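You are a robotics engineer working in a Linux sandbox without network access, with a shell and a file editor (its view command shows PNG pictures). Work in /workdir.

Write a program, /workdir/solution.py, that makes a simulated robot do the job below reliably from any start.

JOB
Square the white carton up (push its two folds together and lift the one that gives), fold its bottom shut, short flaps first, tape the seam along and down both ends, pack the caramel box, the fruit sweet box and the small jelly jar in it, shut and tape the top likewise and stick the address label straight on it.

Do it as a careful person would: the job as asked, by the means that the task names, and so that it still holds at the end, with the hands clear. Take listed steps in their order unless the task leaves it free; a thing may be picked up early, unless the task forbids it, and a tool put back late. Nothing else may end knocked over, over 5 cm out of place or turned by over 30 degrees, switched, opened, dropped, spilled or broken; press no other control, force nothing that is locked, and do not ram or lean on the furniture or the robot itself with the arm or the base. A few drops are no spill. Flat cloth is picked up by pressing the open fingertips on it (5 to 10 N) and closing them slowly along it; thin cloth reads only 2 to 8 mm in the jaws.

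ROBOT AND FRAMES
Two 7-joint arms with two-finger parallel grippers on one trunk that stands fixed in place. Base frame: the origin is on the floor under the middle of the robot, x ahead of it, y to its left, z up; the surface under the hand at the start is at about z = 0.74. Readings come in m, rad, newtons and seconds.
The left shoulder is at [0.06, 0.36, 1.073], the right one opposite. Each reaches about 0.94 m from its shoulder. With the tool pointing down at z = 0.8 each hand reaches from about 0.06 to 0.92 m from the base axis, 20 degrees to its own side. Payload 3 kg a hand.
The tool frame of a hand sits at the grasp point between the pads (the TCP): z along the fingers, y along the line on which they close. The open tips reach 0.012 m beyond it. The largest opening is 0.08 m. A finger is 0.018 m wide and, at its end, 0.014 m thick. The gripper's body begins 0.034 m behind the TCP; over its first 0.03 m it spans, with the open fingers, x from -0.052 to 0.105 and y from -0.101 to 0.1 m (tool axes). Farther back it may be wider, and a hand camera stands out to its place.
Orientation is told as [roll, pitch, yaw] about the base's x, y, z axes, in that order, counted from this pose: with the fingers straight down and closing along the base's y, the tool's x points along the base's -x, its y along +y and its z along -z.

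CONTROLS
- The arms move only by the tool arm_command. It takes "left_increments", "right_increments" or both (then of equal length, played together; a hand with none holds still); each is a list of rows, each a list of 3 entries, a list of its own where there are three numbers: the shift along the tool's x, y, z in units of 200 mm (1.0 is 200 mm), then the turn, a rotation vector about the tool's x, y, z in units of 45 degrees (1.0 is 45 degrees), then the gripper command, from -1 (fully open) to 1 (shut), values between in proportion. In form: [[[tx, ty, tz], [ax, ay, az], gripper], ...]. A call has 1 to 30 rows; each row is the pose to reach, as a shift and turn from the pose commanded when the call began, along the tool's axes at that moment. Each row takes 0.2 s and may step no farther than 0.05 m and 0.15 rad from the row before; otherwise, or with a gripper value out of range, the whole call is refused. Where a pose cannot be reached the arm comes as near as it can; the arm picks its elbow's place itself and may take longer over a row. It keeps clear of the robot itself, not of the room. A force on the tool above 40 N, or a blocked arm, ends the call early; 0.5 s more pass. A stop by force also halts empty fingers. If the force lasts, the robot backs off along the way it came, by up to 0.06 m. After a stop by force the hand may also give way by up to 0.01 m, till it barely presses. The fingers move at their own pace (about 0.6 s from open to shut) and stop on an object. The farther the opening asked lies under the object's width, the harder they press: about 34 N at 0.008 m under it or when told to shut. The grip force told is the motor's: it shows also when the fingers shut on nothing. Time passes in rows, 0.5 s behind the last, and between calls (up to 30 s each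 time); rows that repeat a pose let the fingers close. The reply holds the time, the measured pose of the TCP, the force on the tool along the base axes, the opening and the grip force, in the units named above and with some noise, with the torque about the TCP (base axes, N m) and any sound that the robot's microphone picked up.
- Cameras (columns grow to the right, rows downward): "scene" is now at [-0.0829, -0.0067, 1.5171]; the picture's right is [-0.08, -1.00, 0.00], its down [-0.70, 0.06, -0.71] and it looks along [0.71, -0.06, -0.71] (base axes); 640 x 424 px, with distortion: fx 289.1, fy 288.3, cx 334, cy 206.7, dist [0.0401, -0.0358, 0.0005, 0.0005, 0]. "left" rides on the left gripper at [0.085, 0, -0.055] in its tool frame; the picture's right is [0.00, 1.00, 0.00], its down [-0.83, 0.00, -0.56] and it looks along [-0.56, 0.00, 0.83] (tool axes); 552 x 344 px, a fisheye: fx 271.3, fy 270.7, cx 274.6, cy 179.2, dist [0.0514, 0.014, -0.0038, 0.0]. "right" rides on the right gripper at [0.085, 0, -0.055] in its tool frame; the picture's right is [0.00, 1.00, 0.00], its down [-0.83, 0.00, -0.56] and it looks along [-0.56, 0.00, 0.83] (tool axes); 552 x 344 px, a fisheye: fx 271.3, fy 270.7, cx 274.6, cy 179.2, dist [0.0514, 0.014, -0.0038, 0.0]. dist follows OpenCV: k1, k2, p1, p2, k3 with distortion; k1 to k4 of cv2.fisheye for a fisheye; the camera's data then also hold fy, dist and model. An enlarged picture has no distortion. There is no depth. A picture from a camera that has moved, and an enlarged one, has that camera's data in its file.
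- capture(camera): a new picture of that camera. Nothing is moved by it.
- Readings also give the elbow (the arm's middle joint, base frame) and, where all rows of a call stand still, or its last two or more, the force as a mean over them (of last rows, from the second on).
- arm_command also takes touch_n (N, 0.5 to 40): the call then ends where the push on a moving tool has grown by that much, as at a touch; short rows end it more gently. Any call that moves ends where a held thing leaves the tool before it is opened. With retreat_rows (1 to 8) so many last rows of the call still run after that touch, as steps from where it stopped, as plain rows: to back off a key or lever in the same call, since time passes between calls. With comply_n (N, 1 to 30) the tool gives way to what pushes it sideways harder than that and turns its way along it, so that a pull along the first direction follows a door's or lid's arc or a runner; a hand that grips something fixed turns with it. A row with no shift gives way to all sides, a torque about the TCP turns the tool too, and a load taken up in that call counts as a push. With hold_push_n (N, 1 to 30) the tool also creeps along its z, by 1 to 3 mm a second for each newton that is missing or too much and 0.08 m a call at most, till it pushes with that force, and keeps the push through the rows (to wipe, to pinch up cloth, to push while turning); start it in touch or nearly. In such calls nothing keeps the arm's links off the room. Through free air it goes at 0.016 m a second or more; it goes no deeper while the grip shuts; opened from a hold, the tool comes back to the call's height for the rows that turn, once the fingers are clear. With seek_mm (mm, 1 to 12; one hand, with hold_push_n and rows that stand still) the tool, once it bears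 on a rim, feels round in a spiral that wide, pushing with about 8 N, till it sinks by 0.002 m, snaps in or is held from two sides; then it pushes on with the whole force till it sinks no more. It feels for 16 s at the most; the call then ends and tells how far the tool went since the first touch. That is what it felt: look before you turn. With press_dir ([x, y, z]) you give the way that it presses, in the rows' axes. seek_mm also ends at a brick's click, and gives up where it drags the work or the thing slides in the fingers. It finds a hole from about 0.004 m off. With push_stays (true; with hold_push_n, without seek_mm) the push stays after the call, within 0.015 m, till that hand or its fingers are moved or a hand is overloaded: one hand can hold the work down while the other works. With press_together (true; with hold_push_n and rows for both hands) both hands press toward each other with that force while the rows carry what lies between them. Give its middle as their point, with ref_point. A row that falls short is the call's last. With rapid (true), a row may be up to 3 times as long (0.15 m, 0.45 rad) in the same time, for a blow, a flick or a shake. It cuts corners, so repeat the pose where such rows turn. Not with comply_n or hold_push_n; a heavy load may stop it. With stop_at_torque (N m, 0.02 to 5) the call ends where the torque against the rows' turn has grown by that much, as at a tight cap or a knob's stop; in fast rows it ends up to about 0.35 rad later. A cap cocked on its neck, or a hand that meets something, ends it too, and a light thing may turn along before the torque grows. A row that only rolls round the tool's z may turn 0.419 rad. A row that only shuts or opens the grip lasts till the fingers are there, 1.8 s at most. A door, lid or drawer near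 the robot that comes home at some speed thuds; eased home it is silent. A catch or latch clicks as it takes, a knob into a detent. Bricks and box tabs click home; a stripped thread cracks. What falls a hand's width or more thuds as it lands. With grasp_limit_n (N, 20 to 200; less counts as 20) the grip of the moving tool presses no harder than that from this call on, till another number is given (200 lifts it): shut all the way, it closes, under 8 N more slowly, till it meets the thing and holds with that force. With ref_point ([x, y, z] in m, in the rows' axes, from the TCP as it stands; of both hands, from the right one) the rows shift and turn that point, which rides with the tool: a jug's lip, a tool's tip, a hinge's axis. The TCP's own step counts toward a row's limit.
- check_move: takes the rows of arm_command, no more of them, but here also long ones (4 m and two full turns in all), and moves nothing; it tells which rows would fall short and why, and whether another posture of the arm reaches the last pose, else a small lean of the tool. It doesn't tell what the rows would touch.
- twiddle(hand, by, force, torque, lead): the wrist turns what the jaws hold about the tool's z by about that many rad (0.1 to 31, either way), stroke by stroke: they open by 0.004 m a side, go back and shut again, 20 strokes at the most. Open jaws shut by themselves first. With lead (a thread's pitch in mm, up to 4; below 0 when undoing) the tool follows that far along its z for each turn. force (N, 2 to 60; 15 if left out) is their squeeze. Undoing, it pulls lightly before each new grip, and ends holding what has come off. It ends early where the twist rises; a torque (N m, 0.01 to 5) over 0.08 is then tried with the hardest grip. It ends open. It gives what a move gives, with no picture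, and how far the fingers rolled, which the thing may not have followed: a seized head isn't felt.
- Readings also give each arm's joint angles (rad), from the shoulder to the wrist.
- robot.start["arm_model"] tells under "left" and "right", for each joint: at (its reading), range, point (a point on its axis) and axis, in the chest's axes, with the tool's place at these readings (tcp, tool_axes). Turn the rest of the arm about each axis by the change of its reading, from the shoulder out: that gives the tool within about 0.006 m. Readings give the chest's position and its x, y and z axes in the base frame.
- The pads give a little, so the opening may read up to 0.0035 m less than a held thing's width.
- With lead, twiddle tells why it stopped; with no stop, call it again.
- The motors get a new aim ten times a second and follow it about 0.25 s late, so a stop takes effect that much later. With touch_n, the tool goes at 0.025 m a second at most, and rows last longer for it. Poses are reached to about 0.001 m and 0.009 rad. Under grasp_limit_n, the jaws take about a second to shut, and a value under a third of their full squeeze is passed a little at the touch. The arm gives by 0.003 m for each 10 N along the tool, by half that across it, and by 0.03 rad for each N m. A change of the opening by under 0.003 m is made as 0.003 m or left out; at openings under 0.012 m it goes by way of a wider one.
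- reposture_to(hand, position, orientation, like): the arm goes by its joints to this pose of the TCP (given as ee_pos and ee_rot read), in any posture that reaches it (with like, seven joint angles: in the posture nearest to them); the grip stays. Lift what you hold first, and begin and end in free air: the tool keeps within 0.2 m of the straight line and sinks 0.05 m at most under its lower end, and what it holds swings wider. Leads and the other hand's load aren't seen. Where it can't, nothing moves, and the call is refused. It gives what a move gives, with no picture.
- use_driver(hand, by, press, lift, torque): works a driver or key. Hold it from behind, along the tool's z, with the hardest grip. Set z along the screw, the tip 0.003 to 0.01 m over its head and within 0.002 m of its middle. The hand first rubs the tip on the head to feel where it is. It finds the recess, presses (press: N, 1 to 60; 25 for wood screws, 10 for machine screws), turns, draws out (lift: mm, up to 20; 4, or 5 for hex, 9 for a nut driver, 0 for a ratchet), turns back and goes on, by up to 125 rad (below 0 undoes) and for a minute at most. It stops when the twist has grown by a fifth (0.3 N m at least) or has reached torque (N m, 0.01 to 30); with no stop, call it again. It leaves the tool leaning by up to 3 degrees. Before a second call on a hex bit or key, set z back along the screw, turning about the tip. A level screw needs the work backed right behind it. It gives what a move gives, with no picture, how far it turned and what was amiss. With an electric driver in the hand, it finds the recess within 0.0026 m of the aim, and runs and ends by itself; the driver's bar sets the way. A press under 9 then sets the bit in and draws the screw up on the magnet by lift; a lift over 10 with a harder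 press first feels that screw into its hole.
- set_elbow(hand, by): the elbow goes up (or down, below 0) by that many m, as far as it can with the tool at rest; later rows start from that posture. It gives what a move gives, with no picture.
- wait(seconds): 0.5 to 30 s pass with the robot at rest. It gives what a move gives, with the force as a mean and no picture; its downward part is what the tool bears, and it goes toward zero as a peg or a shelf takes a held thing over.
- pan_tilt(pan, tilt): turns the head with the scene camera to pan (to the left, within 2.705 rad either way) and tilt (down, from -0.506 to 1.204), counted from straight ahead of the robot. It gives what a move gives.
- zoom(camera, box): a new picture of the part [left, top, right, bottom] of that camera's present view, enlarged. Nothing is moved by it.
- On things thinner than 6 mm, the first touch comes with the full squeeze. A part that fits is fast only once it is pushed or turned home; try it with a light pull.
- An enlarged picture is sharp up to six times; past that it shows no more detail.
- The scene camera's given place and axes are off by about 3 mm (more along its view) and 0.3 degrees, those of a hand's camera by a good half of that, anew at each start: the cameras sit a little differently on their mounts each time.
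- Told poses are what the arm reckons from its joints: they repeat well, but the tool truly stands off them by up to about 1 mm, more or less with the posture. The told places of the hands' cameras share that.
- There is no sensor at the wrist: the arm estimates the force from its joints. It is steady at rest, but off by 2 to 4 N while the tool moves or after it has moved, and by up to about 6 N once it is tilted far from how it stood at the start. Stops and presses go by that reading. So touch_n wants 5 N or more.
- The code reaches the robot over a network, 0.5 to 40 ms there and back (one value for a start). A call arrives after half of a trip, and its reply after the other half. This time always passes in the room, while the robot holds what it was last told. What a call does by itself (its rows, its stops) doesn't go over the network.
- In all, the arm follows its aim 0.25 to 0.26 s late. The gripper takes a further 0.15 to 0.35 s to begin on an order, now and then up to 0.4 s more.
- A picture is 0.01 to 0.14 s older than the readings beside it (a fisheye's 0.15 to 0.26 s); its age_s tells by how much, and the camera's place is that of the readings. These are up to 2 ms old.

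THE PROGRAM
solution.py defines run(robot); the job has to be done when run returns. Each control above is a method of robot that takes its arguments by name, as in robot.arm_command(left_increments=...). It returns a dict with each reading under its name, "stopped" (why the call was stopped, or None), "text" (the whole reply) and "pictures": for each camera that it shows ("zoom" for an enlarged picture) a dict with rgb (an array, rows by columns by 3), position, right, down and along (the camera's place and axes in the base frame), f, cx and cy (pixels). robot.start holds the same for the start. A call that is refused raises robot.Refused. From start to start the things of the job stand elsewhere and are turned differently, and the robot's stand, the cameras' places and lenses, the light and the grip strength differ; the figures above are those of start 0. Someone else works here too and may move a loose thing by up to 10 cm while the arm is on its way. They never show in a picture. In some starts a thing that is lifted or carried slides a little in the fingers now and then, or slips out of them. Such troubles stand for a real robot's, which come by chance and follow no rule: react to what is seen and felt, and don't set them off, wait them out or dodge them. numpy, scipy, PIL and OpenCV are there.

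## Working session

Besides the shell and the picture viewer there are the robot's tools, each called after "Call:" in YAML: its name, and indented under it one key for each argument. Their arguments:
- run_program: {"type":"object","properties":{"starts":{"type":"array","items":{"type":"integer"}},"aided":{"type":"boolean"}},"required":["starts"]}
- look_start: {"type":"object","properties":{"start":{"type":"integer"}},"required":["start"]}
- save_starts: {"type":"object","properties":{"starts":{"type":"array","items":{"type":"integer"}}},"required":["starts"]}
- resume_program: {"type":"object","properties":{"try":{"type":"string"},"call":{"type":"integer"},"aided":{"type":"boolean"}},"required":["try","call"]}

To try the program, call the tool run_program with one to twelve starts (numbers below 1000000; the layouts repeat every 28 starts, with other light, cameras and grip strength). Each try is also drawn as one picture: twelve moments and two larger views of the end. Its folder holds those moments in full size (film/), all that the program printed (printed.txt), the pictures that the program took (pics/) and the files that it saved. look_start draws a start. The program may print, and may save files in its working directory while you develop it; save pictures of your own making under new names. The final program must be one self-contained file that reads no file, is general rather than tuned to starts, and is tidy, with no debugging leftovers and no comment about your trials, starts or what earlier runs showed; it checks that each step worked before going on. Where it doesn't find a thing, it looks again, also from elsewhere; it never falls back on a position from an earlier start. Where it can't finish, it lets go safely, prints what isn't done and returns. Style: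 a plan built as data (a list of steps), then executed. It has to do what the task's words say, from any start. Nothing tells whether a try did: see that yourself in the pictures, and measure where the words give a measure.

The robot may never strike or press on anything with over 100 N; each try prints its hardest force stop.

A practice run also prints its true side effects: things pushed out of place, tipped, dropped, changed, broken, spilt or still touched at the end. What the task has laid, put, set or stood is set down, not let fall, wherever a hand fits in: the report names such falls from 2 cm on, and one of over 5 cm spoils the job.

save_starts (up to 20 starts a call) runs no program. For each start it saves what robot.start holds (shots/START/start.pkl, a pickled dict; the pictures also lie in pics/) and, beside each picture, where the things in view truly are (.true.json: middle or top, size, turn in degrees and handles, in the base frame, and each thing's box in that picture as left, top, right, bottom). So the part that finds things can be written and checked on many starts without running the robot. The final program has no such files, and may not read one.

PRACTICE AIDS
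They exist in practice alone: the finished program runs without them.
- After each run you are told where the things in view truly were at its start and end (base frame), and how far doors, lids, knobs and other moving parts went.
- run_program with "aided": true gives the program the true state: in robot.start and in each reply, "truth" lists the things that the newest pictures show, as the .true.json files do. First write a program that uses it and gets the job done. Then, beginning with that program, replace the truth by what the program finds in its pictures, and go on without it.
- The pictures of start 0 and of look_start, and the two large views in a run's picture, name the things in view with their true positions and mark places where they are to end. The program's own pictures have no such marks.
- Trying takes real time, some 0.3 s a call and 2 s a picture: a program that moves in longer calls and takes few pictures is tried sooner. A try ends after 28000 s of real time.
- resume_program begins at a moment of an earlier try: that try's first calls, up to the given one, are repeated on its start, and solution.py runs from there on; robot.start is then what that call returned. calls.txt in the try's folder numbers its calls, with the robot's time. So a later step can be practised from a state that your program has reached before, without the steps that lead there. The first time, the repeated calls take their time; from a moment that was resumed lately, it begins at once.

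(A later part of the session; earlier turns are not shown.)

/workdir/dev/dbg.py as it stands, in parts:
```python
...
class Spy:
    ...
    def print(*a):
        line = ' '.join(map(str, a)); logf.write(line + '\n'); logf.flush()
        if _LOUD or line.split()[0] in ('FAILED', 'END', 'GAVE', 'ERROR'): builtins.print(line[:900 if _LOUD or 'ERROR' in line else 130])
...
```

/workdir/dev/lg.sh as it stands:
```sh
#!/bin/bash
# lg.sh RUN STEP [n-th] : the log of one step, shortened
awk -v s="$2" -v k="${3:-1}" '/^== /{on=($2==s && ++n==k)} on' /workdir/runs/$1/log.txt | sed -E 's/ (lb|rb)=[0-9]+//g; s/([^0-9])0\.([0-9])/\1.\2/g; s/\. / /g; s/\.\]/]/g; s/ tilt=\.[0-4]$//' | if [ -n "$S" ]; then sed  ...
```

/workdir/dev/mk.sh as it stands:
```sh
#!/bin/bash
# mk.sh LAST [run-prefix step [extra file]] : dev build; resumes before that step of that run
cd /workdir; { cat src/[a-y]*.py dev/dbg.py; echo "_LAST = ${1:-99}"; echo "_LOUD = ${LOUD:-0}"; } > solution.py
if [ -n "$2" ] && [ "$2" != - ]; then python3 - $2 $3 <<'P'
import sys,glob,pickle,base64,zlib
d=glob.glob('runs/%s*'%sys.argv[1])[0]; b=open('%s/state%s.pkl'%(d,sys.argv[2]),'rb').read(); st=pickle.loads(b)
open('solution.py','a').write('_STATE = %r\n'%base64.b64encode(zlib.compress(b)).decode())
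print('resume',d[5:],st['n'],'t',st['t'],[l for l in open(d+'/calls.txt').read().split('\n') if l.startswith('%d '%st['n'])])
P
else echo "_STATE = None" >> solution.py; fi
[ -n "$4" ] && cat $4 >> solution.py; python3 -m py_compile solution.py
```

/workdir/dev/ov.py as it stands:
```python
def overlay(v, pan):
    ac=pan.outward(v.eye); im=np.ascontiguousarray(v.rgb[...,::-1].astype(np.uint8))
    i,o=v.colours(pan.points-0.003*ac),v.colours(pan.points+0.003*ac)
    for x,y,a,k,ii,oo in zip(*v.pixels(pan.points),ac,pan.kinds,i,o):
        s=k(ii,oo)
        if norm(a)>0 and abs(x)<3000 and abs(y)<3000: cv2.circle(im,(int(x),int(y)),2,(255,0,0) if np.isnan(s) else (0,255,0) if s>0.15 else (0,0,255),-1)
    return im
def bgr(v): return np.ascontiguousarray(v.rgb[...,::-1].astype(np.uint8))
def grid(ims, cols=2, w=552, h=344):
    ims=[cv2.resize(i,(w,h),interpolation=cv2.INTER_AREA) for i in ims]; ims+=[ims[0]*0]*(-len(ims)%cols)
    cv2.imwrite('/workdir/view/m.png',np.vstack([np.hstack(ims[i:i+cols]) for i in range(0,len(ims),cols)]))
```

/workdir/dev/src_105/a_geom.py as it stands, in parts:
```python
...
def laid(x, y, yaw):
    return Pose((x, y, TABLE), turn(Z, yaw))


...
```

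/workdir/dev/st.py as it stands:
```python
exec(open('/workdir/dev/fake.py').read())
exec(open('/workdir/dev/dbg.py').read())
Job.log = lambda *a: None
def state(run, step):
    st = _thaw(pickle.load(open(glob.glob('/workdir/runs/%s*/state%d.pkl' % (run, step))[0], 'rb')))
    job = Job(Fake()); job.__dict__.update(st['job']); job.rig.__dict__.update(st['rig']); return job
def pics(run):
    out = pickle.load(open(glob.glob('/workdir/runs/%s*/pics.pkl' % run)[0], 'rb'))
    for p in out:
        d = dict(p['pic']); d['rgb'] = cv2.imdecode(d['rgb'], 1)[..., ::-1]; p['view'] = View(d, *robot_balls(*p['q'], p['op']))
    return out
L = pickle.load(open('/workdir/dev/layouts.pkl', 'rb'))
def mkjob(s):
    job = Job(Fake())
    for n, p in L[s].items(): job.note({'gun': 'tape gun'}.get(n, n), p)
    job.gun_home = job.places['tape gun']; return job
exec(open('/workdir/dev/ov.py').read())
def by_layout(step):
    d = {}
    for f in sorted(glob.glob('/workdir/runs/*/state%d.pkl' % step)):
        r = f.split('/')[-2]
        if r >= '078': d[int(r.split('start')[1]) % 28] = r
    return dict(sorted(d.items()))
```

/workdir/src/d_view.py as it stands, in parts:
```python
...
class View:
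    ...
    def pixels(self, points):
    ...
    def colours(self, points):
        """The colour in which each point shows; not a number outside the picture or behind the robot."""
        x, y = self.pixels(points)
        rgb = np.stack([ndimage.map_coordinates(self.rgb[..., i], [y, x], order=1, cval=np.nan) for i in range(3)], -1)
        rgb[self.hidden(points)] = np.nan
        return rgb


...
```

```bash
cd /workdir && S=1 W=130 dev/lg.sh 110_start160 2 | tail -n +8; S=1 W=130 dev/lg.sh 110_start160 2 2 | tail -6;  S=1 W=130 dev/lg.sh 110_start160 2 3 | tail -9; grep -h "sight\|confirm" runs/110_start160/log.txt | sed -E 's/\[.*\] ([01]\.[0-9]+) (ERR [^ ]*).*/\1 \2/' | tr '\n' ';'
```

```text
  find jelly jar [ .826 -.071  0   ] 1.00 1.00 ERR 1,3/.0
FAILED 2 #31 the left arm finds no way there ['shift_goods', 'take', 'reach_for']
  joints [[-.278, -.913, -.227, 2.613, -.18, 1.429, -.396], [-.337, .834, .789, 1.607, -.642, .396, -3.194]]
  find jelly jar [ .845 -.061  0   ] 1.00 1.00 ERR 20,13/.0
  find jelly jar [ .828 -.07  -0   ] 1.00 .96 ERR 3,4/.0
  find jelly jar [ .826 -.071  0   ] 1.00 1.00 ERR 1,3/.0
#43 spots jelly jar 12 [array([ .8887, .4676, -6.0657])] F [ 1 0 -1] [-1 -0 1]
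FAILED 2 #43 the left arm finds no way there ['shift_goods', 'take', 'reach_for']
  joints [[-.278, -.913, -.229, 2.613, -.18, 1.429, -.396], [-.332, .833, .785, 1.604, -.642, .4, -3.192]]
#103 spots caramel box 12 [array([ .5769, .5007, -6.0657])] F [ 2 -2 -1] [-1 1 -1]
  find caramel box [ .692  .192 68.456] .99 1.00 ERR -1,-0/.5
#112 grasp .0512 F [ 1 -0 1] [-1 1 -0]
  find fruit sweet box [  .571   .255 118.335] .97 1.00 ERR 12,14/1.3
  find fruit sweet box [  .559   .24  117.42 ] .97 1.00 ERR -0,-1/.4
  find fruit sweet box [  .559   .239 117.057] .98 1.00 ERR -0,-2/.1
#130 spots fruit sweet box 12 [array([ .6968, .488 , 83.9343])] F [ 2 -2 0] [-0 0 -1]
  find fruit sweet box [  .56    .241 117.371] .96 1.00 ERR 1,0/.4
#139 grasp .0474 F [ 1 -2 1] [-1 0 -1]
#219 sight 0.81 ERR 3,1/0.2;#227 confirm 0.48 ERR -4,-1/0.2;#237 sight 0.73 ERR 1,-2/-1.0;#237 sight 0.74 ERR 1,-4/-0.8;#249 confirm 0.40 ERR 2,-4/0.1;FAILED 9 #249 the carton has moved ['close_in', 'confirm'];#259 sight 0.75 ERR 0,-1/-0.8;#259 sight 0.76 ERR 1,-1/-0.6;#265 confirm 0.50 ERR -4,-2/-0.1;#275 sight 0.76 ERR 1,-2/-0.6;#285 confirm 0.50 ERR 0,4/1.8;#304 sight 0.89 ERR 1,0/-0.3;#311 confirm 0.66 ERR -0,2/-0.2;#354 sight 0.72 ERR 1,-1/-0.1;#354 sight 0.72 ERR 1,-1/-0.1;#362 sight 0.78 ERR 1,-1/-0.5;#374 confirm 0.38 ERR 4,7/-1.6;FAILED 14 #374 the carton has moved ['close_in', 'confirm'];#387 sight 0.78 ERR 1,-0/-0.6;#398 confirm 0.46 ERR 14,13/0.1;FAILED 14 #398 the carton has moved ['close_in', 'confirm'];#411 sight 0.80 ERR 2,-2/-0.4;#422 confirm 0.42 ERR 13,9/-4.4;#442 sight 0.86 ERR 3,-1/0.7;#453 sight 0.80 ERR 1,1/-1.0;#459 confirm 0.81 ERR -0,-1/0.3;#480 sight 0.79 ERR 1,4/-1.0;#485 confirm 0.90 ERR 1,4/-0.7;#506 sight 0.78 ERR -0,1/-1.3;#511 confirm 0.94 ERR 0,-0/-0.5;#524 sight 0.91 ERR 1,-2/-0.7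;#532 confirm 0.46 ERR -4,-1/-0.8;#542 sight 0.82 ERR 2,-2/-0.3;#553 confirm 0.46 ERR 1,-4/0.3;#573 sight 0.90 ERR 2,-1/-0.3;#584 confirm 0.60 ERR -1,6/-0.1;#629 sight 0.82 ERR 2,-1/0.0;#649 sight 0.82 ERR 1,0/-0.4;#680 sight 0.83 ERR 2,-2/-0.4;
```

```bash
cd /workdir && export OMP_NUM_THREADS=1 && cat dev/tp.py | head -30; python3 dev/tp.py 110_start1011 110_start1013 110_start1014 110_start152 110_start153 110_start154 110_start155 110_start156 110_start157 110_start158 110_start159 110_start160; python3 -c "
from PIL import Image; print(Image.open('/workdir/view/m.png').size)"
```

```text
exec(open('/workdir/dev/st.py').read())
import sys
# unrolled tape pictures: left wall | top | right wall
rows=[]
for run in sys.argv[1:]:
    P=[p for p in pics(run) if p['tag'].startswith('check the') and 'tape' in p['tag'] and p['cam']!='scene']
    cur=[]
    for p in P:
        c=ctrue(p['T']); yaw=heading(c[1][:,0])%180-180; carton=Carton((*c[0][:2],yaw),BOTTOM_UP if 'bottom' in p['tag'] else UPRIGHT,90,90)
        v=p['view']; s=SIDE[p['cam']]
        if v.eye[2]-carton.pose.p[2]>0.22: continue
        a=np.arange(0,0.21,0.001); w=np.arange(-0.05,0.05,0.001)
        pts=carton.pose.p+s*np.minimum(a,LONG+CARD)[None,:,None]*carton.u-np.maximum(0,a-LONG-CARD)[None,:,None]*Z-w[:,None,None]*carton.w
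        im=np.ascontiguousarray(np.nan_to_num(v.colours(pts))[...,::-1].astype(np.uint8))
        for d in (0,30,50): cv2.line(im,(123+d,0),(123+d,12),(255,0,0),1)
        im=np.ascontiguousarray(im[:,::s]); cv2.putText(im,'%s %s'%(run[-2:],p['tag'][10:13]),(80,96),0,0.4,(0,0,255))
        if s<0 and len(rows)%2: rows.append(im*0)
        rows.append(im)
grid(rows,min(len(rows),4),210,100)
(840, 1200)
```

View /workdir/view/m.png

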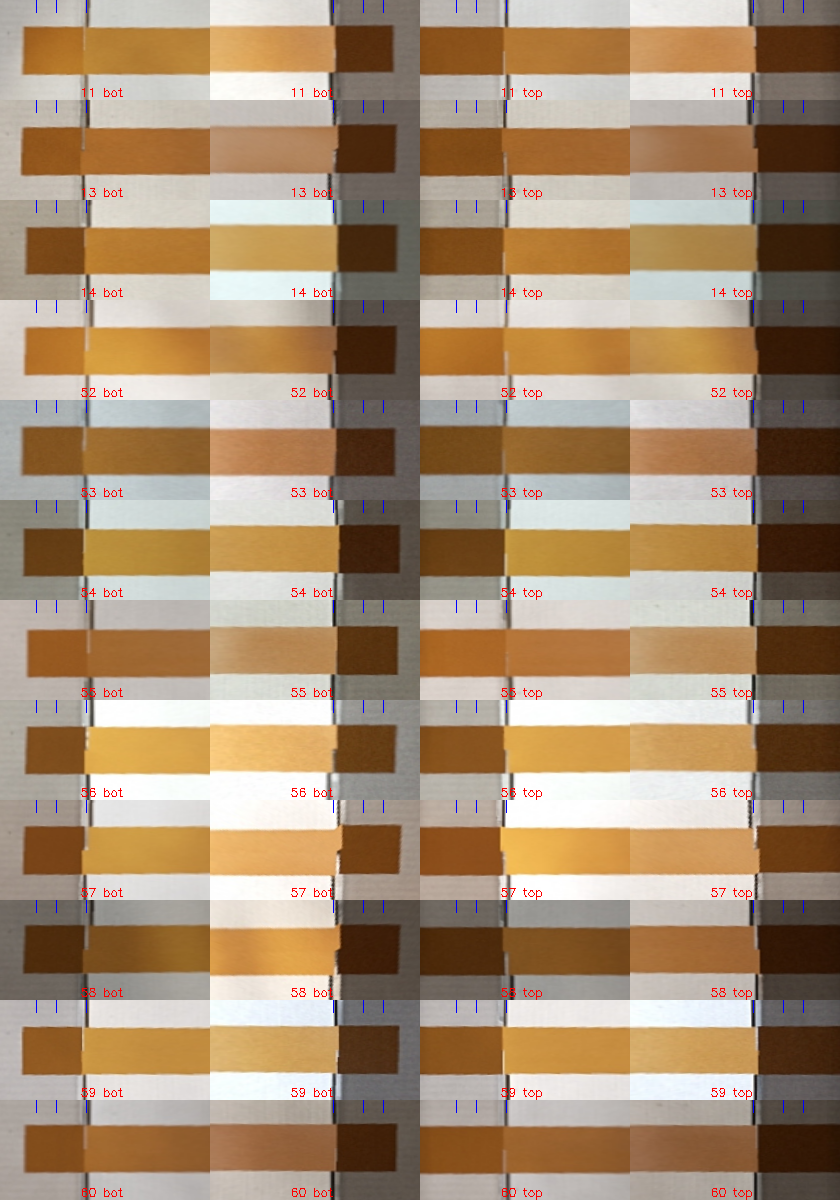

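```bash
cd /workdir && export OMP_NUM_THREADS=1 && grep -n "abs(lifted)" src/g_steps.py && dev/mk.sh 99 && echo built
```

```text
653:    if share < 0.6 or slid > 0.012 or abs(lifted) > 0.007 + 0.004 * job.tries:
built
```

Call:
run_program:
  starts: [161,162,163,164,165,166,167,168,169,170,171,172]
  aided: true

```text
start 161: the program ran to its end; ended at 1383 s after 661 calls; force stops 0; side effects: none; picture: runs/111_start161/film.png
truly, at the start (base frame, m): white carton middle [0.651, 0.255, 0.742], turned -82.0 degrees; caramel box middle [0.534, 0.572, 0.757], turned -90.0 degrees; white carton inside top [0.604, 0.248, 0.828], turned -82.0 degrees; fruit sweet box middle [0.62, 0.538, 0.755], turned -88.0 degrees; small jelly jar middle [0.79, 0.567, 0.769], turned -44.0 degrees; address label middle [0.646, -0.256, 0.815], turned -82.0 degrees; white carton back bottom flap middle [0.58, 0.073, 0.752], turned to 0.0 degrees (shut 90.0, open 0.0); white carton back wall middle [0.676, 0.087, 0.752], turned to 178.0 degrees (shut 90.0, open 0.0); red tape gun middle [0.739, -0.111, 0.769], turned 8.0 degrees; white carton back top flap middle [0.771, 0.101, 0.752], turned to 0.0 degrees (shut 90.0, open 0.0); label feeder middle [0.672, -0.253, 0.777], turned -82.0 degrees; white carton left bottom flap middle [0.554, 0.276, 0.749], turned to 0.0 degrees (shut 90.0, open 0.0); white carton left wall middle [0.645, 0.29, 0.749], turned to 2.0 degrees (shut 90.0, open 0.0); white carton front bottom flap middle [0.555, 0.241, 0.742], turned to 0.0 degrees (shut 90.0, open 0.0); white carton left top flap middle [0.737, 0.303, 0.749], turned to 0.0 degrees (shut 90.0, open 0.0); white carton front top flap middle [0.746, 0.269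, 0.742], turned to 0.0 degrees (shut 90.0, open 0.0)
truly, at the end (base frame, m): white carton middle [0.64, 0.29, 0.795], turned -52.0 degrees; white carton inside top [0.572, 0.236, 0.748], turned -52.0 degrees; address label middle [0.604, 0.258, 0.85], turned -142.0 degrees; white carton left top flap middle [0.522, 0.298, 0.841], turned to 94.7 degrees (shut 90.0, open 0.0); white carton left wall middle [0.496, 0.332, 0.795], turned to 90.5 degrees (shut 90.0, open 0.0)
truly, parts that move: white carton back bottom flap turns from 90 (shut) to 0 (open) degrees: 0 at the start, -2.8 to 90.6 on the way, 90 at the end; white carton back wall turns from 90 (shut) to 0 (open) degrees: 178 at the start, 45 to 178 on the way, 89.5 at the end; white carton back top flap turns from 90 (shut) to 0 (open) degrees: 0 at the start, 0 to 90.6 on the way, 90.5 at the end; white carton left bottom flap turns from 90 (shut) to 0 (open) degrees: 0 at the start, 0 to 159.4 on the way, 89.7 at the end; white carton left wall turns from 90 (shut) to 0 (open) degrees: 2 at the start, 2 to 135 on the way, 90.5 at the end; white carton front bottom flap turns from 90 (shut) to 0 (open) degrees: 0 at the start, 0 to 90.6 on the way, 90 at the end; white carton left top flap turns from 90 (shut) to 0 (open) degrees: 0 at the start, 0 to 155.3 on the way, 94.7 at the end; white carton front top flap turns from 90 (shut) to 0 (open) degrees: 0 at the start, -0.2 to 90.6 on the way, 90.5 at the end
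END #661 real 1368

start 162: the program ran to its end; ended at 1204 s after 569 calls; force stops 0; side effects: none; picture: runs/111_start162/film.png
truly, at the start (base frame, m): caramel box middle [0.63, 0.377, 0.757], turned -150.0 degrees; white carton inside top [0.628, 0.041, 0.828], turned -99.0 degrees; fruit sweet box middle [0.908, 0.171, 0.755], turned 103.0 degrees; small jelly jar middle [0.789, 0.225, 0.769], turned 2.0 degrees; address label middle [0.52, -0.453, 0.815], turned -99.0 degrees; white carton back bottom flap middle [0.554, -0.12, 0.752], turned to 0.0 degrees (shut 90.0, open 0.0); white carton back wall middle [0.649, -0.134, 0.752], turned to 178.0 degrees (shut 90.0, open 0.0); white carton back top flap middle [0.744, -0.149, 0.752], turned to 0.0 degrees (shut 90.0, open 0.0); red tape gun middle [0.652, -0.342, 0.769], turned -9.0 degrees; white carton front bottom flap middle [0.579, 0.048, 0.742], turned to 0.0 degrees (shut 90.0, open 0.0); white carton left bottom flap middle [0.588, 0.082, 0.749], turned to 0.0 degrees (shut 90.0, open 0.0); label feeder middle [0.545, -0.457, 0.777], turned -99.0 degrees; white carton left wall middle [0.68, 0.069, 0.749], turned to 2.0 degrees (shut 90.0, open 0.0); white carton front top flap middle [0.77, 0.019, 0.742], turned to 0.0 degrees (shut 90.0, open 0.0); white carton left top flap middle [0.771, 0.055, 0.749], turned to 0.0 degrees (shut 90.0, open 0.0)
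truly, at the end (base frame, m): white carton middle [0.655, 0.096, 0.795], turned -54.0 degrees; white carton inside top [0.585, 0.045, 0.748], turned -54.0 degrees; fruit sweet box middle [0.553, 0.059, 0.762], turned -146.0 degrees; address label middle [0.615, 0.066, 0.85], turned -145.0 degrees
truly, parts that move: white carton back bottom flap turns from 90 (shut) to 0 (open) degrees: 0 at the start, -2.9 to 90.4 on the way, 90 at the end; white carton back wall turns from 90 (shut) to 0 (open) degrees: 178 at the start, 45 to 178 on the way, 91.1 at the end; white carton back top flap turns from 90 (shut) to 0 (open) degrees: 0 at the start, 0 to 90.5 on the way, 90.4 at the end; white carton front bottom flap turns from 90 (shut) to 0 (open) degrees: 0 at the start, 0 to 90.5 on the way, 90 at the end; white carton left bottom flap turns from 90 (shut) to 0 (open) degrees: 0 at the start, 0 to 157.3 on the way, 89.7 at the end; white carton left wall turns from 90 (shut) to 0 (open) degrees: 2 at the start, 2 to 135 on the way, 88.9 at the end; white carton front top flap turns from 90 (shut) to 0 (open) degrees: 0 at the start, -0.3 to 90.5 on the way, 90.4 at the end; white carton left top flap turns from 90 (shut) to 0 (open) degrees: 0 at the start, 0 to 155.2 on the way, 94.8 at the end
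END #569 real 1257

start 163: the program ran to its end; ended at 1139 s after 512 calls; force stops 0; side effects: none; picture: runs/111_start163/film.png
truly, at the start (base frame, m): white carton middle [0.632, 0.153, 0.742], turned -80.0 degrees; caramel box middle [0.644, 0.352, 0.757], turned -37.0 degrees; white carton inside top [0.586, 0.144, 0.828], turned -80.0 degrees; fruit sweet box middle [0.562, 0.468, 0.755], turned 99.0 degrees; small jelly jar middle [0.737, 0.413, 0.769], turned -138.0 degrees; address label middle [0.741, -0.358, 0.815], turned -100.0 degrees; white carton back wall middle [0.663, -0.014, 0.752], turned to 178.0 degrees (shut 90.0, open 0.0); red tape gun middle [0.806, -0.164, 0.769], turned 3.0 degrees; white carton back bottom flap middle [0.569, -0.032, 0.752], turned to 0.0 degrees (shut 90.0, open 0.0); white carton back top flap middle [0.758, 0.003, 0.752], turned to 0.0 degrees (shut 90.0, open 0.0); white carton left bottom flap middle [0.535, 0.171, 0.749], turned to 0.0 degrees (shut 90.0, open 0.0); label feeder middle [0.766, -0.362, 0.777], turned -100.0 degrees; white carton front bottom flap middle [0.538, 0.135, 0.742], turned to 0.0 degrees (shut 90.0, open 0.0); white carton left wall middle [0.626, 0.187, 0.749], turned to 2.0 degrees (shut 90.0, open 0.0); white carton front top flap middle [0.727, 0.17, 0.742], turned to 0.0 degrees (shut 90.0, open 0.0); white carton left top flap middle [0.717, 0.204, 0.749], turned to 0.0 degrees (shut 90.0, open 0.0)
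truly, at the end (base frame, m): white carton middle [0.673, 0.14, 0.795], turned -58.0 degrees; white carton inside top [0.599, 0.094, 0.748], turned -58.0 degrees; address label middle [0.636, 0.111, 0.85], turned 32.0 degrees
truly, parts that move: white carton back wall turns from 90 (shut) to 0 (open) degrees: 178 at the start, 45 to 178 on the way, 90.7 at the end; white carton back bottom flap turns from 90 (shut) to 0 (open) degrees: 0 at the start, -2.9 to 90.5 on the way, 90 at the end; white carton back top flap turns from 90 (shut) to 0 (open) degrees: 0 at the start, 0 to 90.6 on the way, 90.5 at the end; white carton left bottom flap turns from 90 (shut) to 0 (open) degrees: 0 at the start, 0 to 158.1 on the way, 89.7 at the end; white carton front bottom flap turns from 90 (shut) to 0 (open) degrees: 0 at the start, 0 to 90.6 on the way, 90 at the end; white carton left wall turns from 90 (shut) to 0 (open) degrees: 2 at the start, 2 to 135 on the way, 89.3 at the end; white carton front top flap turns from 90 (shut) to 0 (open) degrees: 0 at the start, 0 to 90.5 on the way, 90.5 at the end; white carton left top flap turns from 90 (shut) to 0 (open) degrees: 0 at the start, 0 to 155 on the way, 94.7 at the end
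END #511 real 1234

start 164: the program ran to its end; ended at 1239 s after 595 calls; force stops 0; side effects: none; picture: runs/111_start164/film.png
truly, at the start (base frame, m): white carton middle [0.676, -0.129, 0.742], turned -102.0 degrees; caramel box middle [0.649, 0.202, 0.757], turned 103.0 degrees; white carton inside top [0.63, -0.119, 0.828], turned -102.0 degrees; fruit sweet box middle [0.656, 0.066, 0.755], turned -148.0 degrees; small jelly jar middle [0.912, 0.112, 0.769], turned 172.0 degrees; address label middle [0.49, -0.605, 0.815], turned -102.0 degrees; white carton back bottom flap middle [0.546, -0.274, 0.752], turned to 0.0 degrees (shut 90.0, open 0.0); white carton right bottom flap middle [0.542, -0.309, 0.745], turned to -0.0 degrees (shut 90.0, open 0.0); white carton back wall middle [0.64, -0.295, 0.752], turned to 178.0 degrees (shut 90.0, open 0.0); red tape gun middle [0.628, -0.502, 0.769], turned -12.0 degrees; white carton front bottom flap middle [0.582, -0.108, 0.742], turned to 0.0 degrees (shut 90.0, open 0.0); label feeder middle [0.515, -0.611, 0.777], turned -102.0 degrees; white carton back top flap middle [0.734, -0.316, 0.752], turned to 0.0 degrees (shut 90.0, open 0.0); white carton left bottom flap middle [0.593, -0.075, 0.749], turned to 0.0 degrees (shut 90.0, open 0.0); white carton left wall middle [0.684, -0.095, 0.749], turned to 2.0 degrees (shut 90.0, open 0.0); white carton front top flap middle [0.77, -0.15, 0.742], turned to 0.0 degrees (shut 90.0, open 0.0)
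truly, at the end (base frame, m): white carton middle [0.702, 0.1, 0.795], turned -52.0 degrees; address label middle [0.667, 0.069, 0.85], turned 37.0 degrees; label feeder middle [0.515, -0.611, 0.777], turned -102.0 degrees
truly, parts that move: white carton back bottom flap turns from 90 (shut) to 0 (open) degrees: 0 at the start, -2.7 to 90.6 on the way, 90 at the end; white carton right bottom flap turns from 90 (shut) to 0 (open) degrees: -0 at the start, -0 to 150.6 on the way, 89.7 at the end; white carton back wall turns from 90 (shut) to 0 (open) degrees: 178 at the start, 45 to 178 on the way, 90.5 at the end; white carton front bottom flap turns from 90 (shut) to 0 (open) degrees: 0 at the start, 0 to 90.7 on the way, 90 at the end; white carton back top flap turns from 90 (shut) to 0 (open) degrees: 0 at the start, 0 to 90.6 on the way, 90.5 at the end; white carton left bottom flap turns from 90 (shut) to 0 (open) degrees: 0 at the start, 0 to 162 on the way, 89.7 at the end; white carton left wall turns from 90 (shut) to 0 (open) degrees: 2 at the start, 2 to 135 on the way, 89.5 at the end; white carton front top flap turns from 90 (shut) to 0 (open) degrees: 0 at the start, -0.2 to 90.6 on the way, 90.5 at the end
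FAILED 2 #46 the left arm was stopped on its way ['shift_goods', 'put', 'approach']
END #595 real 1260

start 165: the program ran to its end; ended at 684 s after 437 calls; force stops 0; side effects: none; picture: runs/111_start165/film.png
truly, at the start (base frame, m): white carton middle [0.641, 0.153, 0.742], turned -83.0 degrees; caramel box middle [0.528, 0.506, 0.757], turned -60.0 degrees; white carton inside top [0.595, 0.147, 0.828], turned -83.0 degrees; fruit sweet box middle [0.626, 0.457, 0.755], turned 102.0 degrees; small jelly jar middle [0.58, 0.313, 0.769], turned -85.0 degrees; address label middle [0.675, -0.4, 0.815], turned -71.0 degrees; white carton back bottom flap middle [0.566, -0.027, 0.752], turned to 0.0 degrees (shut 90.0, open 0.0); white carton left bottom flap middle [0.546, 0.177, 0.749], turned to 0.0 degrees (shut 90.0, open 0.0); white carton left wall middle [0.637, 0.188, 0.749], turned to 2.0 degrees (shut 90.0, open 0.0); white carton front bottom flap middle [0.546, 0.142, 0.742], turned to 0.0 degrees (shut 90.0, open 0.0); white carton back wall middle [0.661, -0.016, 0.752], turned to 178.0 degrees (shut 90.0, open 0.0); white carton left top flap middle [0.729, 0.198, 0.749], turned to 0.0 degrees (shut 90.0, open 0.0)
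truly, at the end (base frame, m): white carton middle [0.641, 0.153, 0.742], turned -83.0 degrees; caramel box middle [0.528, 0.506, 0.757], turned -60.0 degrees; white carton inside top [0.595, 0.147, 0.828], turned -83.0 degrees; fruit sweet box middle [0.626, 0.457, 0.755], turned 102.0 degrees; small jelly jar middle [0.804, 0.723, 0.769], turned -51.0 degrees; address label middle [0.675, -0.4, 0.815], turned -71.0 degrees
truly, parts that move: white carton back bottom flap turns from 90 (shut) to 0 (open) degrees: 0 at the start, 0 to 0 on the way, 0 at the end; white carton left bottom flap turns from 90 (shut) to 0 (open) degrees: 0 at the start, 0 to 0 on the way, 0 at the end; white carton left wall turns from 90 (shut) to 0 (open) degrees: 2 at the start, 2 to 2 on the way, 2 at the end; white carton front bottom flap turns from 90 (shut) to 0 (open) degrees: 0 at the start, 0 to 0 on the way, 0 at the end; white carton back wall turns from 90 (shut) to 0 (open) degrees: 178 at the start, 178 to 178 on the way, 178 at the end; white carton left top flap turns from 90 (shut) to 0 (open) degrees: 0 at the start, 0 to 0 on the way, 0 at the end; white carton front top flap turns from 90 (shut) to 0 (open) degrees: 0 at the start, 0 to 0 on the way, 0 at the end; white carton back top flap turns from 90 (shut) to 0 (open) degrees: 0 at the start, 0 to 0 on the way, 0 at the end
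FAILED 2 #69 the caramel box is not to be seen ['shift_goods', 'take', 'reach_for']
FAILED 2 #192 the left arm finds no way there ['recover_goods', 'right_goods', 'approach']
FAILED 2 #315 the left arm finds no way there ['recover_goods', 'right_goods', 'approach']
FAILED 2 #437 the left arm finds no way there ['recover_goods', 'right_goods', 'approach']
GAVE UP
END #437 real 826

start 166: the simulator could not run this start; take another

start 167: the simulator could not run this start; take another

start 168: the program ran to its end; ended at 1150 s after 530 calls; force stops 0; side effects: none; picture: runs/111_start168/film.png
truly, at the start (base frame, m): white carton middle [0.647, 0.03, 0.742], turned -77.0 degrees; caramel box middle [0.574, 0.294, 0.757], turned -132.0 degrees; white carton inside top [0.601, 0.019, 0.828], turned -77.0 degrees; fruit sweet box middle [0.681, 0.316, 0.755], turned -108.0 degrees; small jelly jar middle [0.833, 0.338, 0.769], turned -159.0 degrees; address label middle [0.706, -0.485, 0.815], turned -97.0 degrees; white carton back bottom flap middle [0.59, -0.157, 0.752], turned to 0.0 degrees (shut 90.0, open 0.0); white carton front bottom flap middle [0.553, 0.009, 0.742], turned to 0.0 degrees (shut 90.0, open 0.0); white carton back wall middle [0.684, -0.136, 0.752], turned to 178.0 degrees (shut 90.0, open 0.0); white carton left bottom flap middle [0.549, 0.044, 0.749], turned to 0.0 degrees (shut 90.0, open 0.0); white carton left wall middle [0.639, 0.064, 0.749], turned to 2.0 degrees (shut 90.0, open 0.0); white carton left top flap middle [0.729, 0.084, 0.749], turned to 0.0 degrees (shut 90.0, open 0.0); white carton back top flap middle [0.778, -0.115, 0.752], turned to 0.0 degrees (shut 90.0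, open 0.0); red tape gun middle [0.697, -0.328, 0.769], turned 4.0 degrees; white carton front top flap middle [0.741, 0.051, 0.742], turned to 0.0 degrees (shut 90.0, open 0.0)
truly, at the end (base frame, m): white carton middle [0.659, 0.092, 0.795], turned -59.0 degrees; white carton inside top [0.585, 0.046, 0.748], turned -59.0 degrees; address label middle [0.619, 0.067, 0.85], turned -149.0 degrees
truly, parts that move: white carton back bottom flap turns from 90 (shut) to 0 (open) degrees: 0 at the start, -2.7 to 90.5 on the way, 90 at the end; white carton front bottom flap turns from 90 (shut) to 0 (open) degrees: 0 at the start, 0 to 90.4 on the way, 90 at the end; white carton back wall turns from 90 (shut) to 0 (open) degrees: 178 at the start, 45 to 178 on the way, 91.4 at the end; white carton left bottom flap turns from 90 (shut) to 0 (open) degrees: 0 at the start, 0 to 152.1 on the way, 89.7 at the end; white carton left wall turns from 90 (shut) to 0 (open) degrees: 2 at the start, 2 to 135 on the way, 88.6 at the end; white carton left top flap turns from 90 (shut) to 0 (open) degrees: 0 at the start, 0 to 157.4 on the way, 96.3 at the end; white carton back top flap turns from 90 (shut) to 0 (open) degrees: 0 at the start, -0.1 to 90.5 on the way, 90.4 at the end; white carton front top flap turns from 90 (shut) to 0 (open) degrees: 0 at the start, -0.4 to 90.5 on the way, 90.5 at the end
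END #529 real 1192

start 169: the simulator could not run this start; take another

start 170: the program ran to its end; ended at 1334 s after 636 calls; force stops 0; side effects: none; picture: runs/111_start170/film.png
truly, at the start (base frame, m): caramel box middle [0.496, 0.497, 0.757], turned 99.0 degrees; white carton inside top [0.61, 0.231, 0.828], turned -85.0 degrees; fruit sweet box middle [0.597, 0.531, 0.755], turned -155.0 degrees; small jelly jar middle [0.59, 0.412, 0.769], turned -170.0 degrees; address label middle [0.622, -0.275, 0.815], turned -85.0 degrees; white carton back bottom flap middle [0.576, 0.057, 0.752], turned to 0.0 degrees (shut 90.0, open 0.0); white carton right bottom flap middle [0.583, 0.023, 0.745], turned to -0.0 degrees (shut 90.0, open 0.0); white carton back wall middle [0.672, 0.066, 0.752], turned to 178.0 degrees (shut 90.0, open 0.0); red tape gun middle [0.724, -0.135, 0.769], turned 5.0 degrees; white carton back top flap middle [0.768, 0.074, 0.752], turned to 0.0 degrees (shut 90.0, open 0.0); white carton left bottom flap middle [0.562, 0.262, 0.749], turned to 0.0 degrees (shut 90.0, open 0.0); white carton front bottom flap middle [0.561, 0.227, 0.742], turned to 0.0 degrees (shut 90.0, open 0.0); white carton left wall middle [0.654, 0.27, 0.749], turned to 2.0 degrees (shut 90.0, open 0.0); label feeder middle [0.648, -0.273, 0.777], turned -85.0 degrees; white carton front top flap middle [0.753, 0.244, 0.742], turned to 0.0 degrees (shut 90.0, open 0.0)
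truly, at the end (base frame, m): white carton middle [0.65, 0.256, 0.795], turned -56.0 degrees; white carton inside top [0.578, 0.208, 0.748], turned -56.0 degrees; address label middle [0.612, 0.233, 0.85], turned -147.0 degrees
truly, parts that move: white carton back bottom flap turns from 90 (shut) to 0 (open) degrees: 0 at the start, -2.7 to 90.4 on the way, 90 at the end; white carton right bottom flap turns from 90 (shut) to 0 (open) degrees: -0 at the start, -0 to 147.4 on the way, 89.7 at the end; white carton back wall turns from 90 (shut) to 0 (open) degrees: 178 at the start, 45 to 178 on the way, 89.2 at the end; white carton back top flap turns from 90 (shut) to 0 (open) degrees: 0 at the start, -0.2 to 90.7 on the way, 90.5 at the end; white carton left bottom flap turns from 90 (shut) to 0 (open) degrees: 0 at the start, 0 to 167.9 on the way, 89.7 at the end; white carton front bottom flap turns from 90 (shut) to 0 (open) degrees: 0 at the start, 0 to 90.4 on the way, 90 at the end; white carton left wall turns from 90 (shut) to 0 (open) degrees: 2 at the start, 2 to 135 on the way, 90.8 at the end; white carton front top flap turns from 90 (shut) to 0 (open) degrees: 0 at the start, -0.1 to 90.5 on the way, 90.5 at the end
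END #636 real 1308

start 171: the program ran to its end; ended at 1341 s after 631 calls; force stops 0; side effects: none; picture: runs/111_start171/film.png
truly, at the start (base frame, m): white carton middle [0.6, 0.179, 0.742], turned -81.0 degrees; caramel box middle [0.472, 0.465, 0.757], turned 175.0 degrees; white carton inside top [0.554, 0.171, 0.828], turned -81.0 degrees; fruit sweet box middle [0.702, 0.371, 0.755], turned -1.0 degrees; small jelly jar middle [0.695, 0.499, 0.769], turned 16.0 degrees; address label middle [0.601, -0.332, 0.815], turned -81.0 degrees; white carton back bottom flap middle [0.532, -0.004, 0.752], turned to 0.0 degrees (shut 90.0, open 0.0); white carton back wall middle [0.627, 0.011, 0.752], turned to 178.0 degrees (shut 90.0, open 0.0); white carton front bottom flap middle [0.505, 0.164, 0.742], turned to 0.0 degrees (shut 90.0, open 0.0); white carton left wall middle [0.595, 0.214, 0.749], turned to 2.0 degrees (shut 90.0, open 0.0); white carton back top flap middle [0.722, 0.026, 0.752], turned to 0.0 degrees (shut 90.0, open 0.0); white carton left bottom flap middle [0.503, 0.199, 0.749], turned to 0.0 degrees (shut 90.0, open 0.0); white carton left top flap middle [0.686, 0.228, 0.749], turned to 0.0 degrees (shut 90.0, open 0.0); red tape gun middle [0.693, -0.186, 0.769], turned 9.0 degrees; white carton front top flap middle [0.695, 0.194, 0.742], turned to 0.0 degrees (shut 90.0, open 0.0); label feeder middle [0.627, -0.328, 0.777], turned -81.0 degrees
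truly, at the end (base frame, m): white carton middle [0.636, 0.218, 0.795], turned -58.0 degrees; white carton inside top [0.563, 0.171, 0.748], turned -58.0 degrees; address label middle [0.6, 0.188, 0.85], turned -148.0 degrees
truly, parts that move: white carton back bottom flap turns from 90 (shut) to 0 (open) degrees: 0 at the start, -2.8 to 90.6 on the way, 90 at the end; white carton back wall turns from 90 (shut) to 0 (open) degrees: 178 at the start, 45 to 178 on the way, 90.5 at the end; white carton front bottom flap turns from 90 (shut) to 0 (open) degrees: 0 at the start, 0 to 90.6 on the way, 90 at the end; white carton left wall turns from 90 (shut) to 0 (open) degrees: 2 at the start, 2 to 135 on the way, 89.5 at the end; white carton back top flap turns from 90 (shut) to 0 (open) degrees: 0 at the start, -0.3 to 90.6 on the way, 90.5 at the end; white carton left bottom flap turns from 90 (shut) to 0 (open) degrees: 0 at the start, 0 to 158.6 on the way, 89.7 at the end; white carton left top flap turns from 90 (shut) to 0 (open) degrees: 0 at the start, 0 to 155.5 on the way, 94.8 at the end; white carton front top flap turns from 90 (shut) to 0 (open) degrees: 0 at the start, 0 to 90.6 on the way, 90.5 at the end
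END #630 real 1340

start 172: the program ran to its end; ended at 1283 s after 571 calls; force stops 0; side effects: none; picture: runs/111_start172/film.png
truly, at the start (base frame, m): caramel box middle [0.926, 0.448, 0.757], turned 114.0 degrees; white carton inside top [0.65, 0.185, 0.828], turned -82.0 degrees; fruit sweet box middle [0.786, 0.596, 0.755], turned 148.0 degrees; small jelly jar middle [0.636, 0.433, 0.769], turned 143.0 degrees; address label middle [0.729, -0.337, 0.815], turned -85.0 degrees; white carton left bottom flap middle [0.601, 0.214, 0.749], turned to 0.0 degrees (shut 90.0, open 0.0); white carton back bottom flap middle [0.624, 0.01, 0.752], turned to 0.0 degrees (shut 90.0, open 0.0); white carton front bottom flap middle [0.601, 0.179, 0.742], turned to 0.0 degrees (shut 90.0, open 0.0); white carton left wall middle [0.692, 0.226, 0.749], turned to 2.0 degrees (shut 90.0, open 0.0)
truly, at the end (base frame, m): white carton middle [0.757, 0.154, 0.795], turned -55.0 degrees; caramel box middle [0.731, 0.097, 0.763], turned -144.0 degrees; white carton inside top [0.686, 0.103, 0.748], turned -55.0 degrees; address label middle [0.722, 0.122, 0.85], turned -145.0 degrees
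truly, parts that move: white carton left bottom flap turns from 90 (shut) to 0 (open) degrees: 0 at the start, 0 to 161.2 on the way, 89.7 at the end; white carton back bottom flap turns from 90 (shut) to 0 (open) degrees: 0 at the start, -2.8 to 90.3 on the way, 90 at the end; white carton front bottom flap turns from 90 (shut) to 0 (open) degrees: 0 at the start, -0.3 to 90.5 on the way, 90 at the end; white carton left wall turns from 90 (shut) to 0 (open) degrees: 2 at the start, 2 to 135 on the way, 87.7 at the end; white carton left top flap turns from 90 (shut) to 0 (open) degrees: 0 at the start, 0 to 159.8 on the way, 97.8 at the end; white carton front top flap turns from 90 (shut) to 0 (open) degrees: 0 at the start, -0.4 to 90.4 on the way, 90.4 at the end; white carton back wall turns from 90 (shut) to 0 (open) degrees: 178 at the start, 45 to 178 on the way, 92.3 at the end; white carton back top flap turns from 90 (shut) to 0 (open) degrees: 0 at the start, -1.1 to 90.4 on the way, 90.3 at the end
END #570 real 1449
```

```bash
cd /workdir && export OMP_NUM_THREADS=1; df -h /workdir | tail -1; du -sh runs; grep "find caramel\|FAILED" runs/111_start165/log.txt | head -24 | cut -c1-90; python3 - <<'E'
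exec(open('/workdir/dev/st.py').read())
P=[p for p in pics('111_start165') if p['n']<80]
ims=[]
for p in P:
    t=p['T'].get('caramel box'); v=p['view']
    x,y=v.pixels(np.array([t['centre']])); h,w,_=v.rgb.shape
    if 0<x[0]<w and 0<y[0]<h:
        g=np.arange(-0.1,0.1,0.001); pts=laid(*t['centre'][:2],t['yaw']).p+Z*0.034+g[None,:,None]*-Y+g[:,None,None]*-X
        im=np.ascontiguousarray(np.nan_to_num(v.colours(pts))[...,::-1].astype(np.uint8)); cv2.putText(im,'%d %s'%(p['n'],p['cam']),(2,12),0,0.4,(0,255,0)); ims.append(im)
grid(ims[:10],5,200,200)
E
```

```text
/dev/vda        252G  9.5G   72G  12% /
7.5G	runs
  find caramel box [  0.5     0.489 119.494] 0.30 0.53 ERR -28,-17/-0.5
  find caramel box [  0.526   0.505 119.784] 0.42 1.00 ERR -2,-1/-0.2
  find caramel box [ 0.659 -0.424 97.641] 0.00 0.00 ERR 131,-930/-22.4
  find caramel box [  0.531   0.523 120.711] 0.56 0.92 ERR 3,17/0.7
  find caramel box [  0.526   0.507 120.053] 0.40 1.00 ERR -2,1/0.1
  find caramel box [  0.5     0.489 119.58 ] 0.28 0.56 ERR -28,-17/-0.4
  find caramel box [  0.525   0.505 119.731] 0.42 1.00 ERR -3,-1/-0.3
  find caramel box [ 0.805 -0.07  -0.399] 0.00 0.00 ERR 277,-576/59.6
  find caramel box [  0.529   0.521 120.743] 0.51 0.92 ERR 1,15/0.7
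  find caramel box [  0.526   0.507 119.942] 0.40 1.00 ERR -2,1/-0.1
  find caramel box [  0.526   0.505 120.106] 0.42 1.00 ERR -2,-1/0.1
  find caramel box [ 0.648 -0.337 95.707] 0.00 0.00 ERR 120,-843/-24.3
  find caramel box [ 0.617  0.521 94.537] 0.10 0.25 ERR 89,15/-25.5
  find caramel box [ 0.51   0.411 91.956] 0.05 0.28 ERR -18,-95/-28.0
FAILED 2 #69 the caramel box is not to be seen ['shift_goods', 'take', 'reach_for']
  find caramel box [  0.5     0.489 119.454] 0.29 0.56 ERR -28,-17/-0.5
  find caramel box [  0.525   0.505 120.119] 0.42 1.00 ERR -3,-1/0.1
  find caramel box [ 0.806 -0.077 -0.335] 0.00 0.00 ERR 278,-583/59.7
  find caramel box [ 0.618  0.527 93.299] 0.09 0.19 ERR 90,21/-26.7
  find caramel box [ 0.719 -0.213 84.399] 0.05 0.12 ERR 191,-719/-35.6
  find caramel box [  0.526   0.504 119.682] 0.42 1.00 ERR -2,-2/-0.3
  find caramel box [ 0.655 -0.33  75.627] 0.00 0.00 ERR 127,-836/-44.4
  find caramel box [  0.51    0.552 108.772] 0.06 0.34 ERR -18,46/-11.2
  find caramel box [ 0.621  0.479 98.203] 0.00 0.00 ERR 93,-27/-21.8
```

View /workdir/view/m.png

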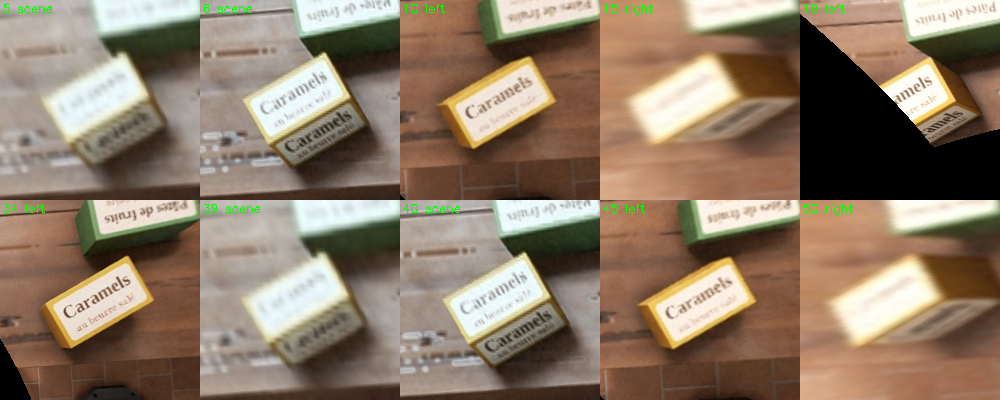

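```bash
cd /workdir && sed -n '/^def ochre/,/^$/p;/^def hue/,/^$/p;/^def shade/,/^$/p;/^def tint/,/^$/p' src/d_view.py; grep -n "^def " src/d_view.py | cut -d: -f2 | cut -c5-40 | tr '\n' ' '; grep -n "CARAMEL: Thing" -A4 src/d_wthings.py; sed -n '/^class View/,/def pixels/p' src/d_view.py; cat dev/bench.py | head -30; head -12 dev/mkset.py
```

```text
def tint(rgb, a, b):
    """How much stronger one channel is than another."""
    return np.log((rgb[..., a] + 6) / (rgb[..., b] + 6))

def ochre(rgb):
    return (tint(rgb, 1, 2) - tint(rgb, 0, 1) > 0.2) * (tint(rgb, 0, 1) > 0.05) - green(rgb)

def ochre_face(inside, _):
    return ramp(tint(inside, 1, 2) - tint(inside, 0, 1), 0.1, 0.3) * (1 - green(inside))

plane(box, size) ramp(value, low, high) tint(rgb, a, b) green(rgb) ochre(rgb) yellower(inside, outside) greener(inside, outside) any_edge(inside, outside) white_edge(inside, outside) glare_edge(inside, outside) yellow_rim(inside, outside) yellow_glare(inside, outside) green_rim(inside, outside) green_glare(inside, outside) ochre_face(inside, _) green_face(inside, _) jar_face(inside, outside) face_edge(kind, inside, outside) dark_rim(inside, outside) red_edge(inside, outside) gold_edge(inside, outside) grey_edge(inside, outside) wood_edge(inside, outside) edges(corners, kind, spacing=0.008,  face(corners, kind) oblong(a, b, z, x=0.0, y=0.0) circle(radius, z, x=0.0, y=0.0) spot(view, outline, area, yaws, cell hunt(view, model, guess) fit(views, model, guess, doubt, reac 48:    CARAMEL: Thing(
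49-        [Outline(edges(oblong(0.0425, 0.021, 0.034), yellow_rim)), Outline(edges(oblong(0.0475, 0.026, 0.034), yellow_glare))],
50-        0.5, range(0, 180, 5), 0.003, goods_blocks(CARAMEL), ochre),
51-    JAR: Thing([Outline(edges(circle(0.022, 0.058), kind)) for kind in (gold_edge, white_edge)], 0.7, [0], 0.003, goods_blocks(JAR), ochre)}
52-OVERTURNED_GUN = Thing(
class View:
    """A picture with its camera and the balls that cover the robot's own parts."""

    def __init__(self, picture, middles, radii):
        self.data = picture
        self.eye = np.array(picture['position'])
        self.R = np.array([picture['right'], picture['down'], picture['along']])
        self.rgb = np.asarray(picture['rgb'], np.float32)
        outside = norm(middles - self.eye) > radii + 0.01
        self.middles, self.radii = middles[outside] - self.eye, radii[outside]

    def pixels(self, points):
exec(open('/workdir/dev/st.py').read())
import sys
cases = pickle.load(open('/workdir/dev/cases.pkl', 'rb'))
def mkview(p):
    d = dict(p['pic']); d['rgb'] = cv2.imdecode(d['rgb'], 1)[..., ::-1]; return View(d, *robot_balls(*p['q'], p['op']))
def run(name, show=0.75, neg=True):
    rows = []
    for c in cases:
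        if c['name'] != name or c['res'] > 0.0026 or (c['p']['start'] == 40 and c['p']['i'] > 44): continue
        v = mkview(c['p']); job = Job(Fake()); got = []
        job.log = lambda tag, *a: got.append(a)
        for n in THINGS:
            if n not in ('table', 'leaflet', name):
                t = true_place(c['p']['T'], n)
                if t is not None and (n != 'flat carton' or ctrue(c['p']['T'])[2] < 6): job.note(n, t)
        job.find(name, [v], around(c['tp'] + (0.01, -0.02, 0), 0.13))
        _, place, score, share = got[-1]
        e = 1000 * norm(place[:2] - c['tp'][:2]); a = 0 if name == JAR else abs(wrap(place[2] - c['tp'][2], 180))
        fs = fh = 0
        if neg:
            job.rig.room['carton'] = [Box(b.c, b.R, b.half + (0.012, 0.012, 0)) for b in placed(THINGS[name].blocks, laid(*c['tp']))]
            job.find(name, [v], around(c['tp'], 0.13)); fs, fh = got[-1][2:]
        rows.append((c['p']['cam'] == 'scene', score, share, e, a, fs, fh))
        if score < show or share < 0.6 or e > (16 if rows[-1][0] else 5) or a > 3 or fs + fh / 2 > score + share / 2 - 0.35:
            print(' ', c['p']['start'], c['p']['i'], c['p']['cam'], '%.2f %.2f err %.1f %.1f  false %.2f %.2f' % rows[-1][1:])
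    r = np.array(rows, float)
    for k in (0, 1):
        x = r[r[:, 0] == k]
        if len(x): print(name, 'scene' if k else 'hand', len(x), 'score', np.percentile(x[:, 1], [0, 10, 50]).round(2), 'share', np.percentile(x[:, 2], [0, 10, 50]).round(2), 'err', np.percentile(x[:, 3], [50, 90, 100]).round(1), 'false', np.percentile(x[:, 5], [50, 90, 100]).round(2), np.percentile(x[:, 6], [50, 90, 100]).round(2))
if __name__ == '__main__':
exec(open('/workdir/dev/st.py').read())
import os, re
seen = {}
for f in sorted(glob.glob('/workdir/runs/*/pics.pkl')):
    run = f.split('/')[-2]; s = int(run.split('start')[1])
    raw = pickle.load(open(f, 'rb'))
    if len(raw) > len(seen.get(s, (0, []))[1]) and raw[0]['n'] < 12 and 'q' in raw[0]: seen[s] = run, raw
out = []
for s, (run, raw) in sorted(seen.items()):
    keep = [dict(p, start=s, run=run, i=i) for i, p in enumerate(raw)]
    print(s, run, len(keep))
    out += keep
```

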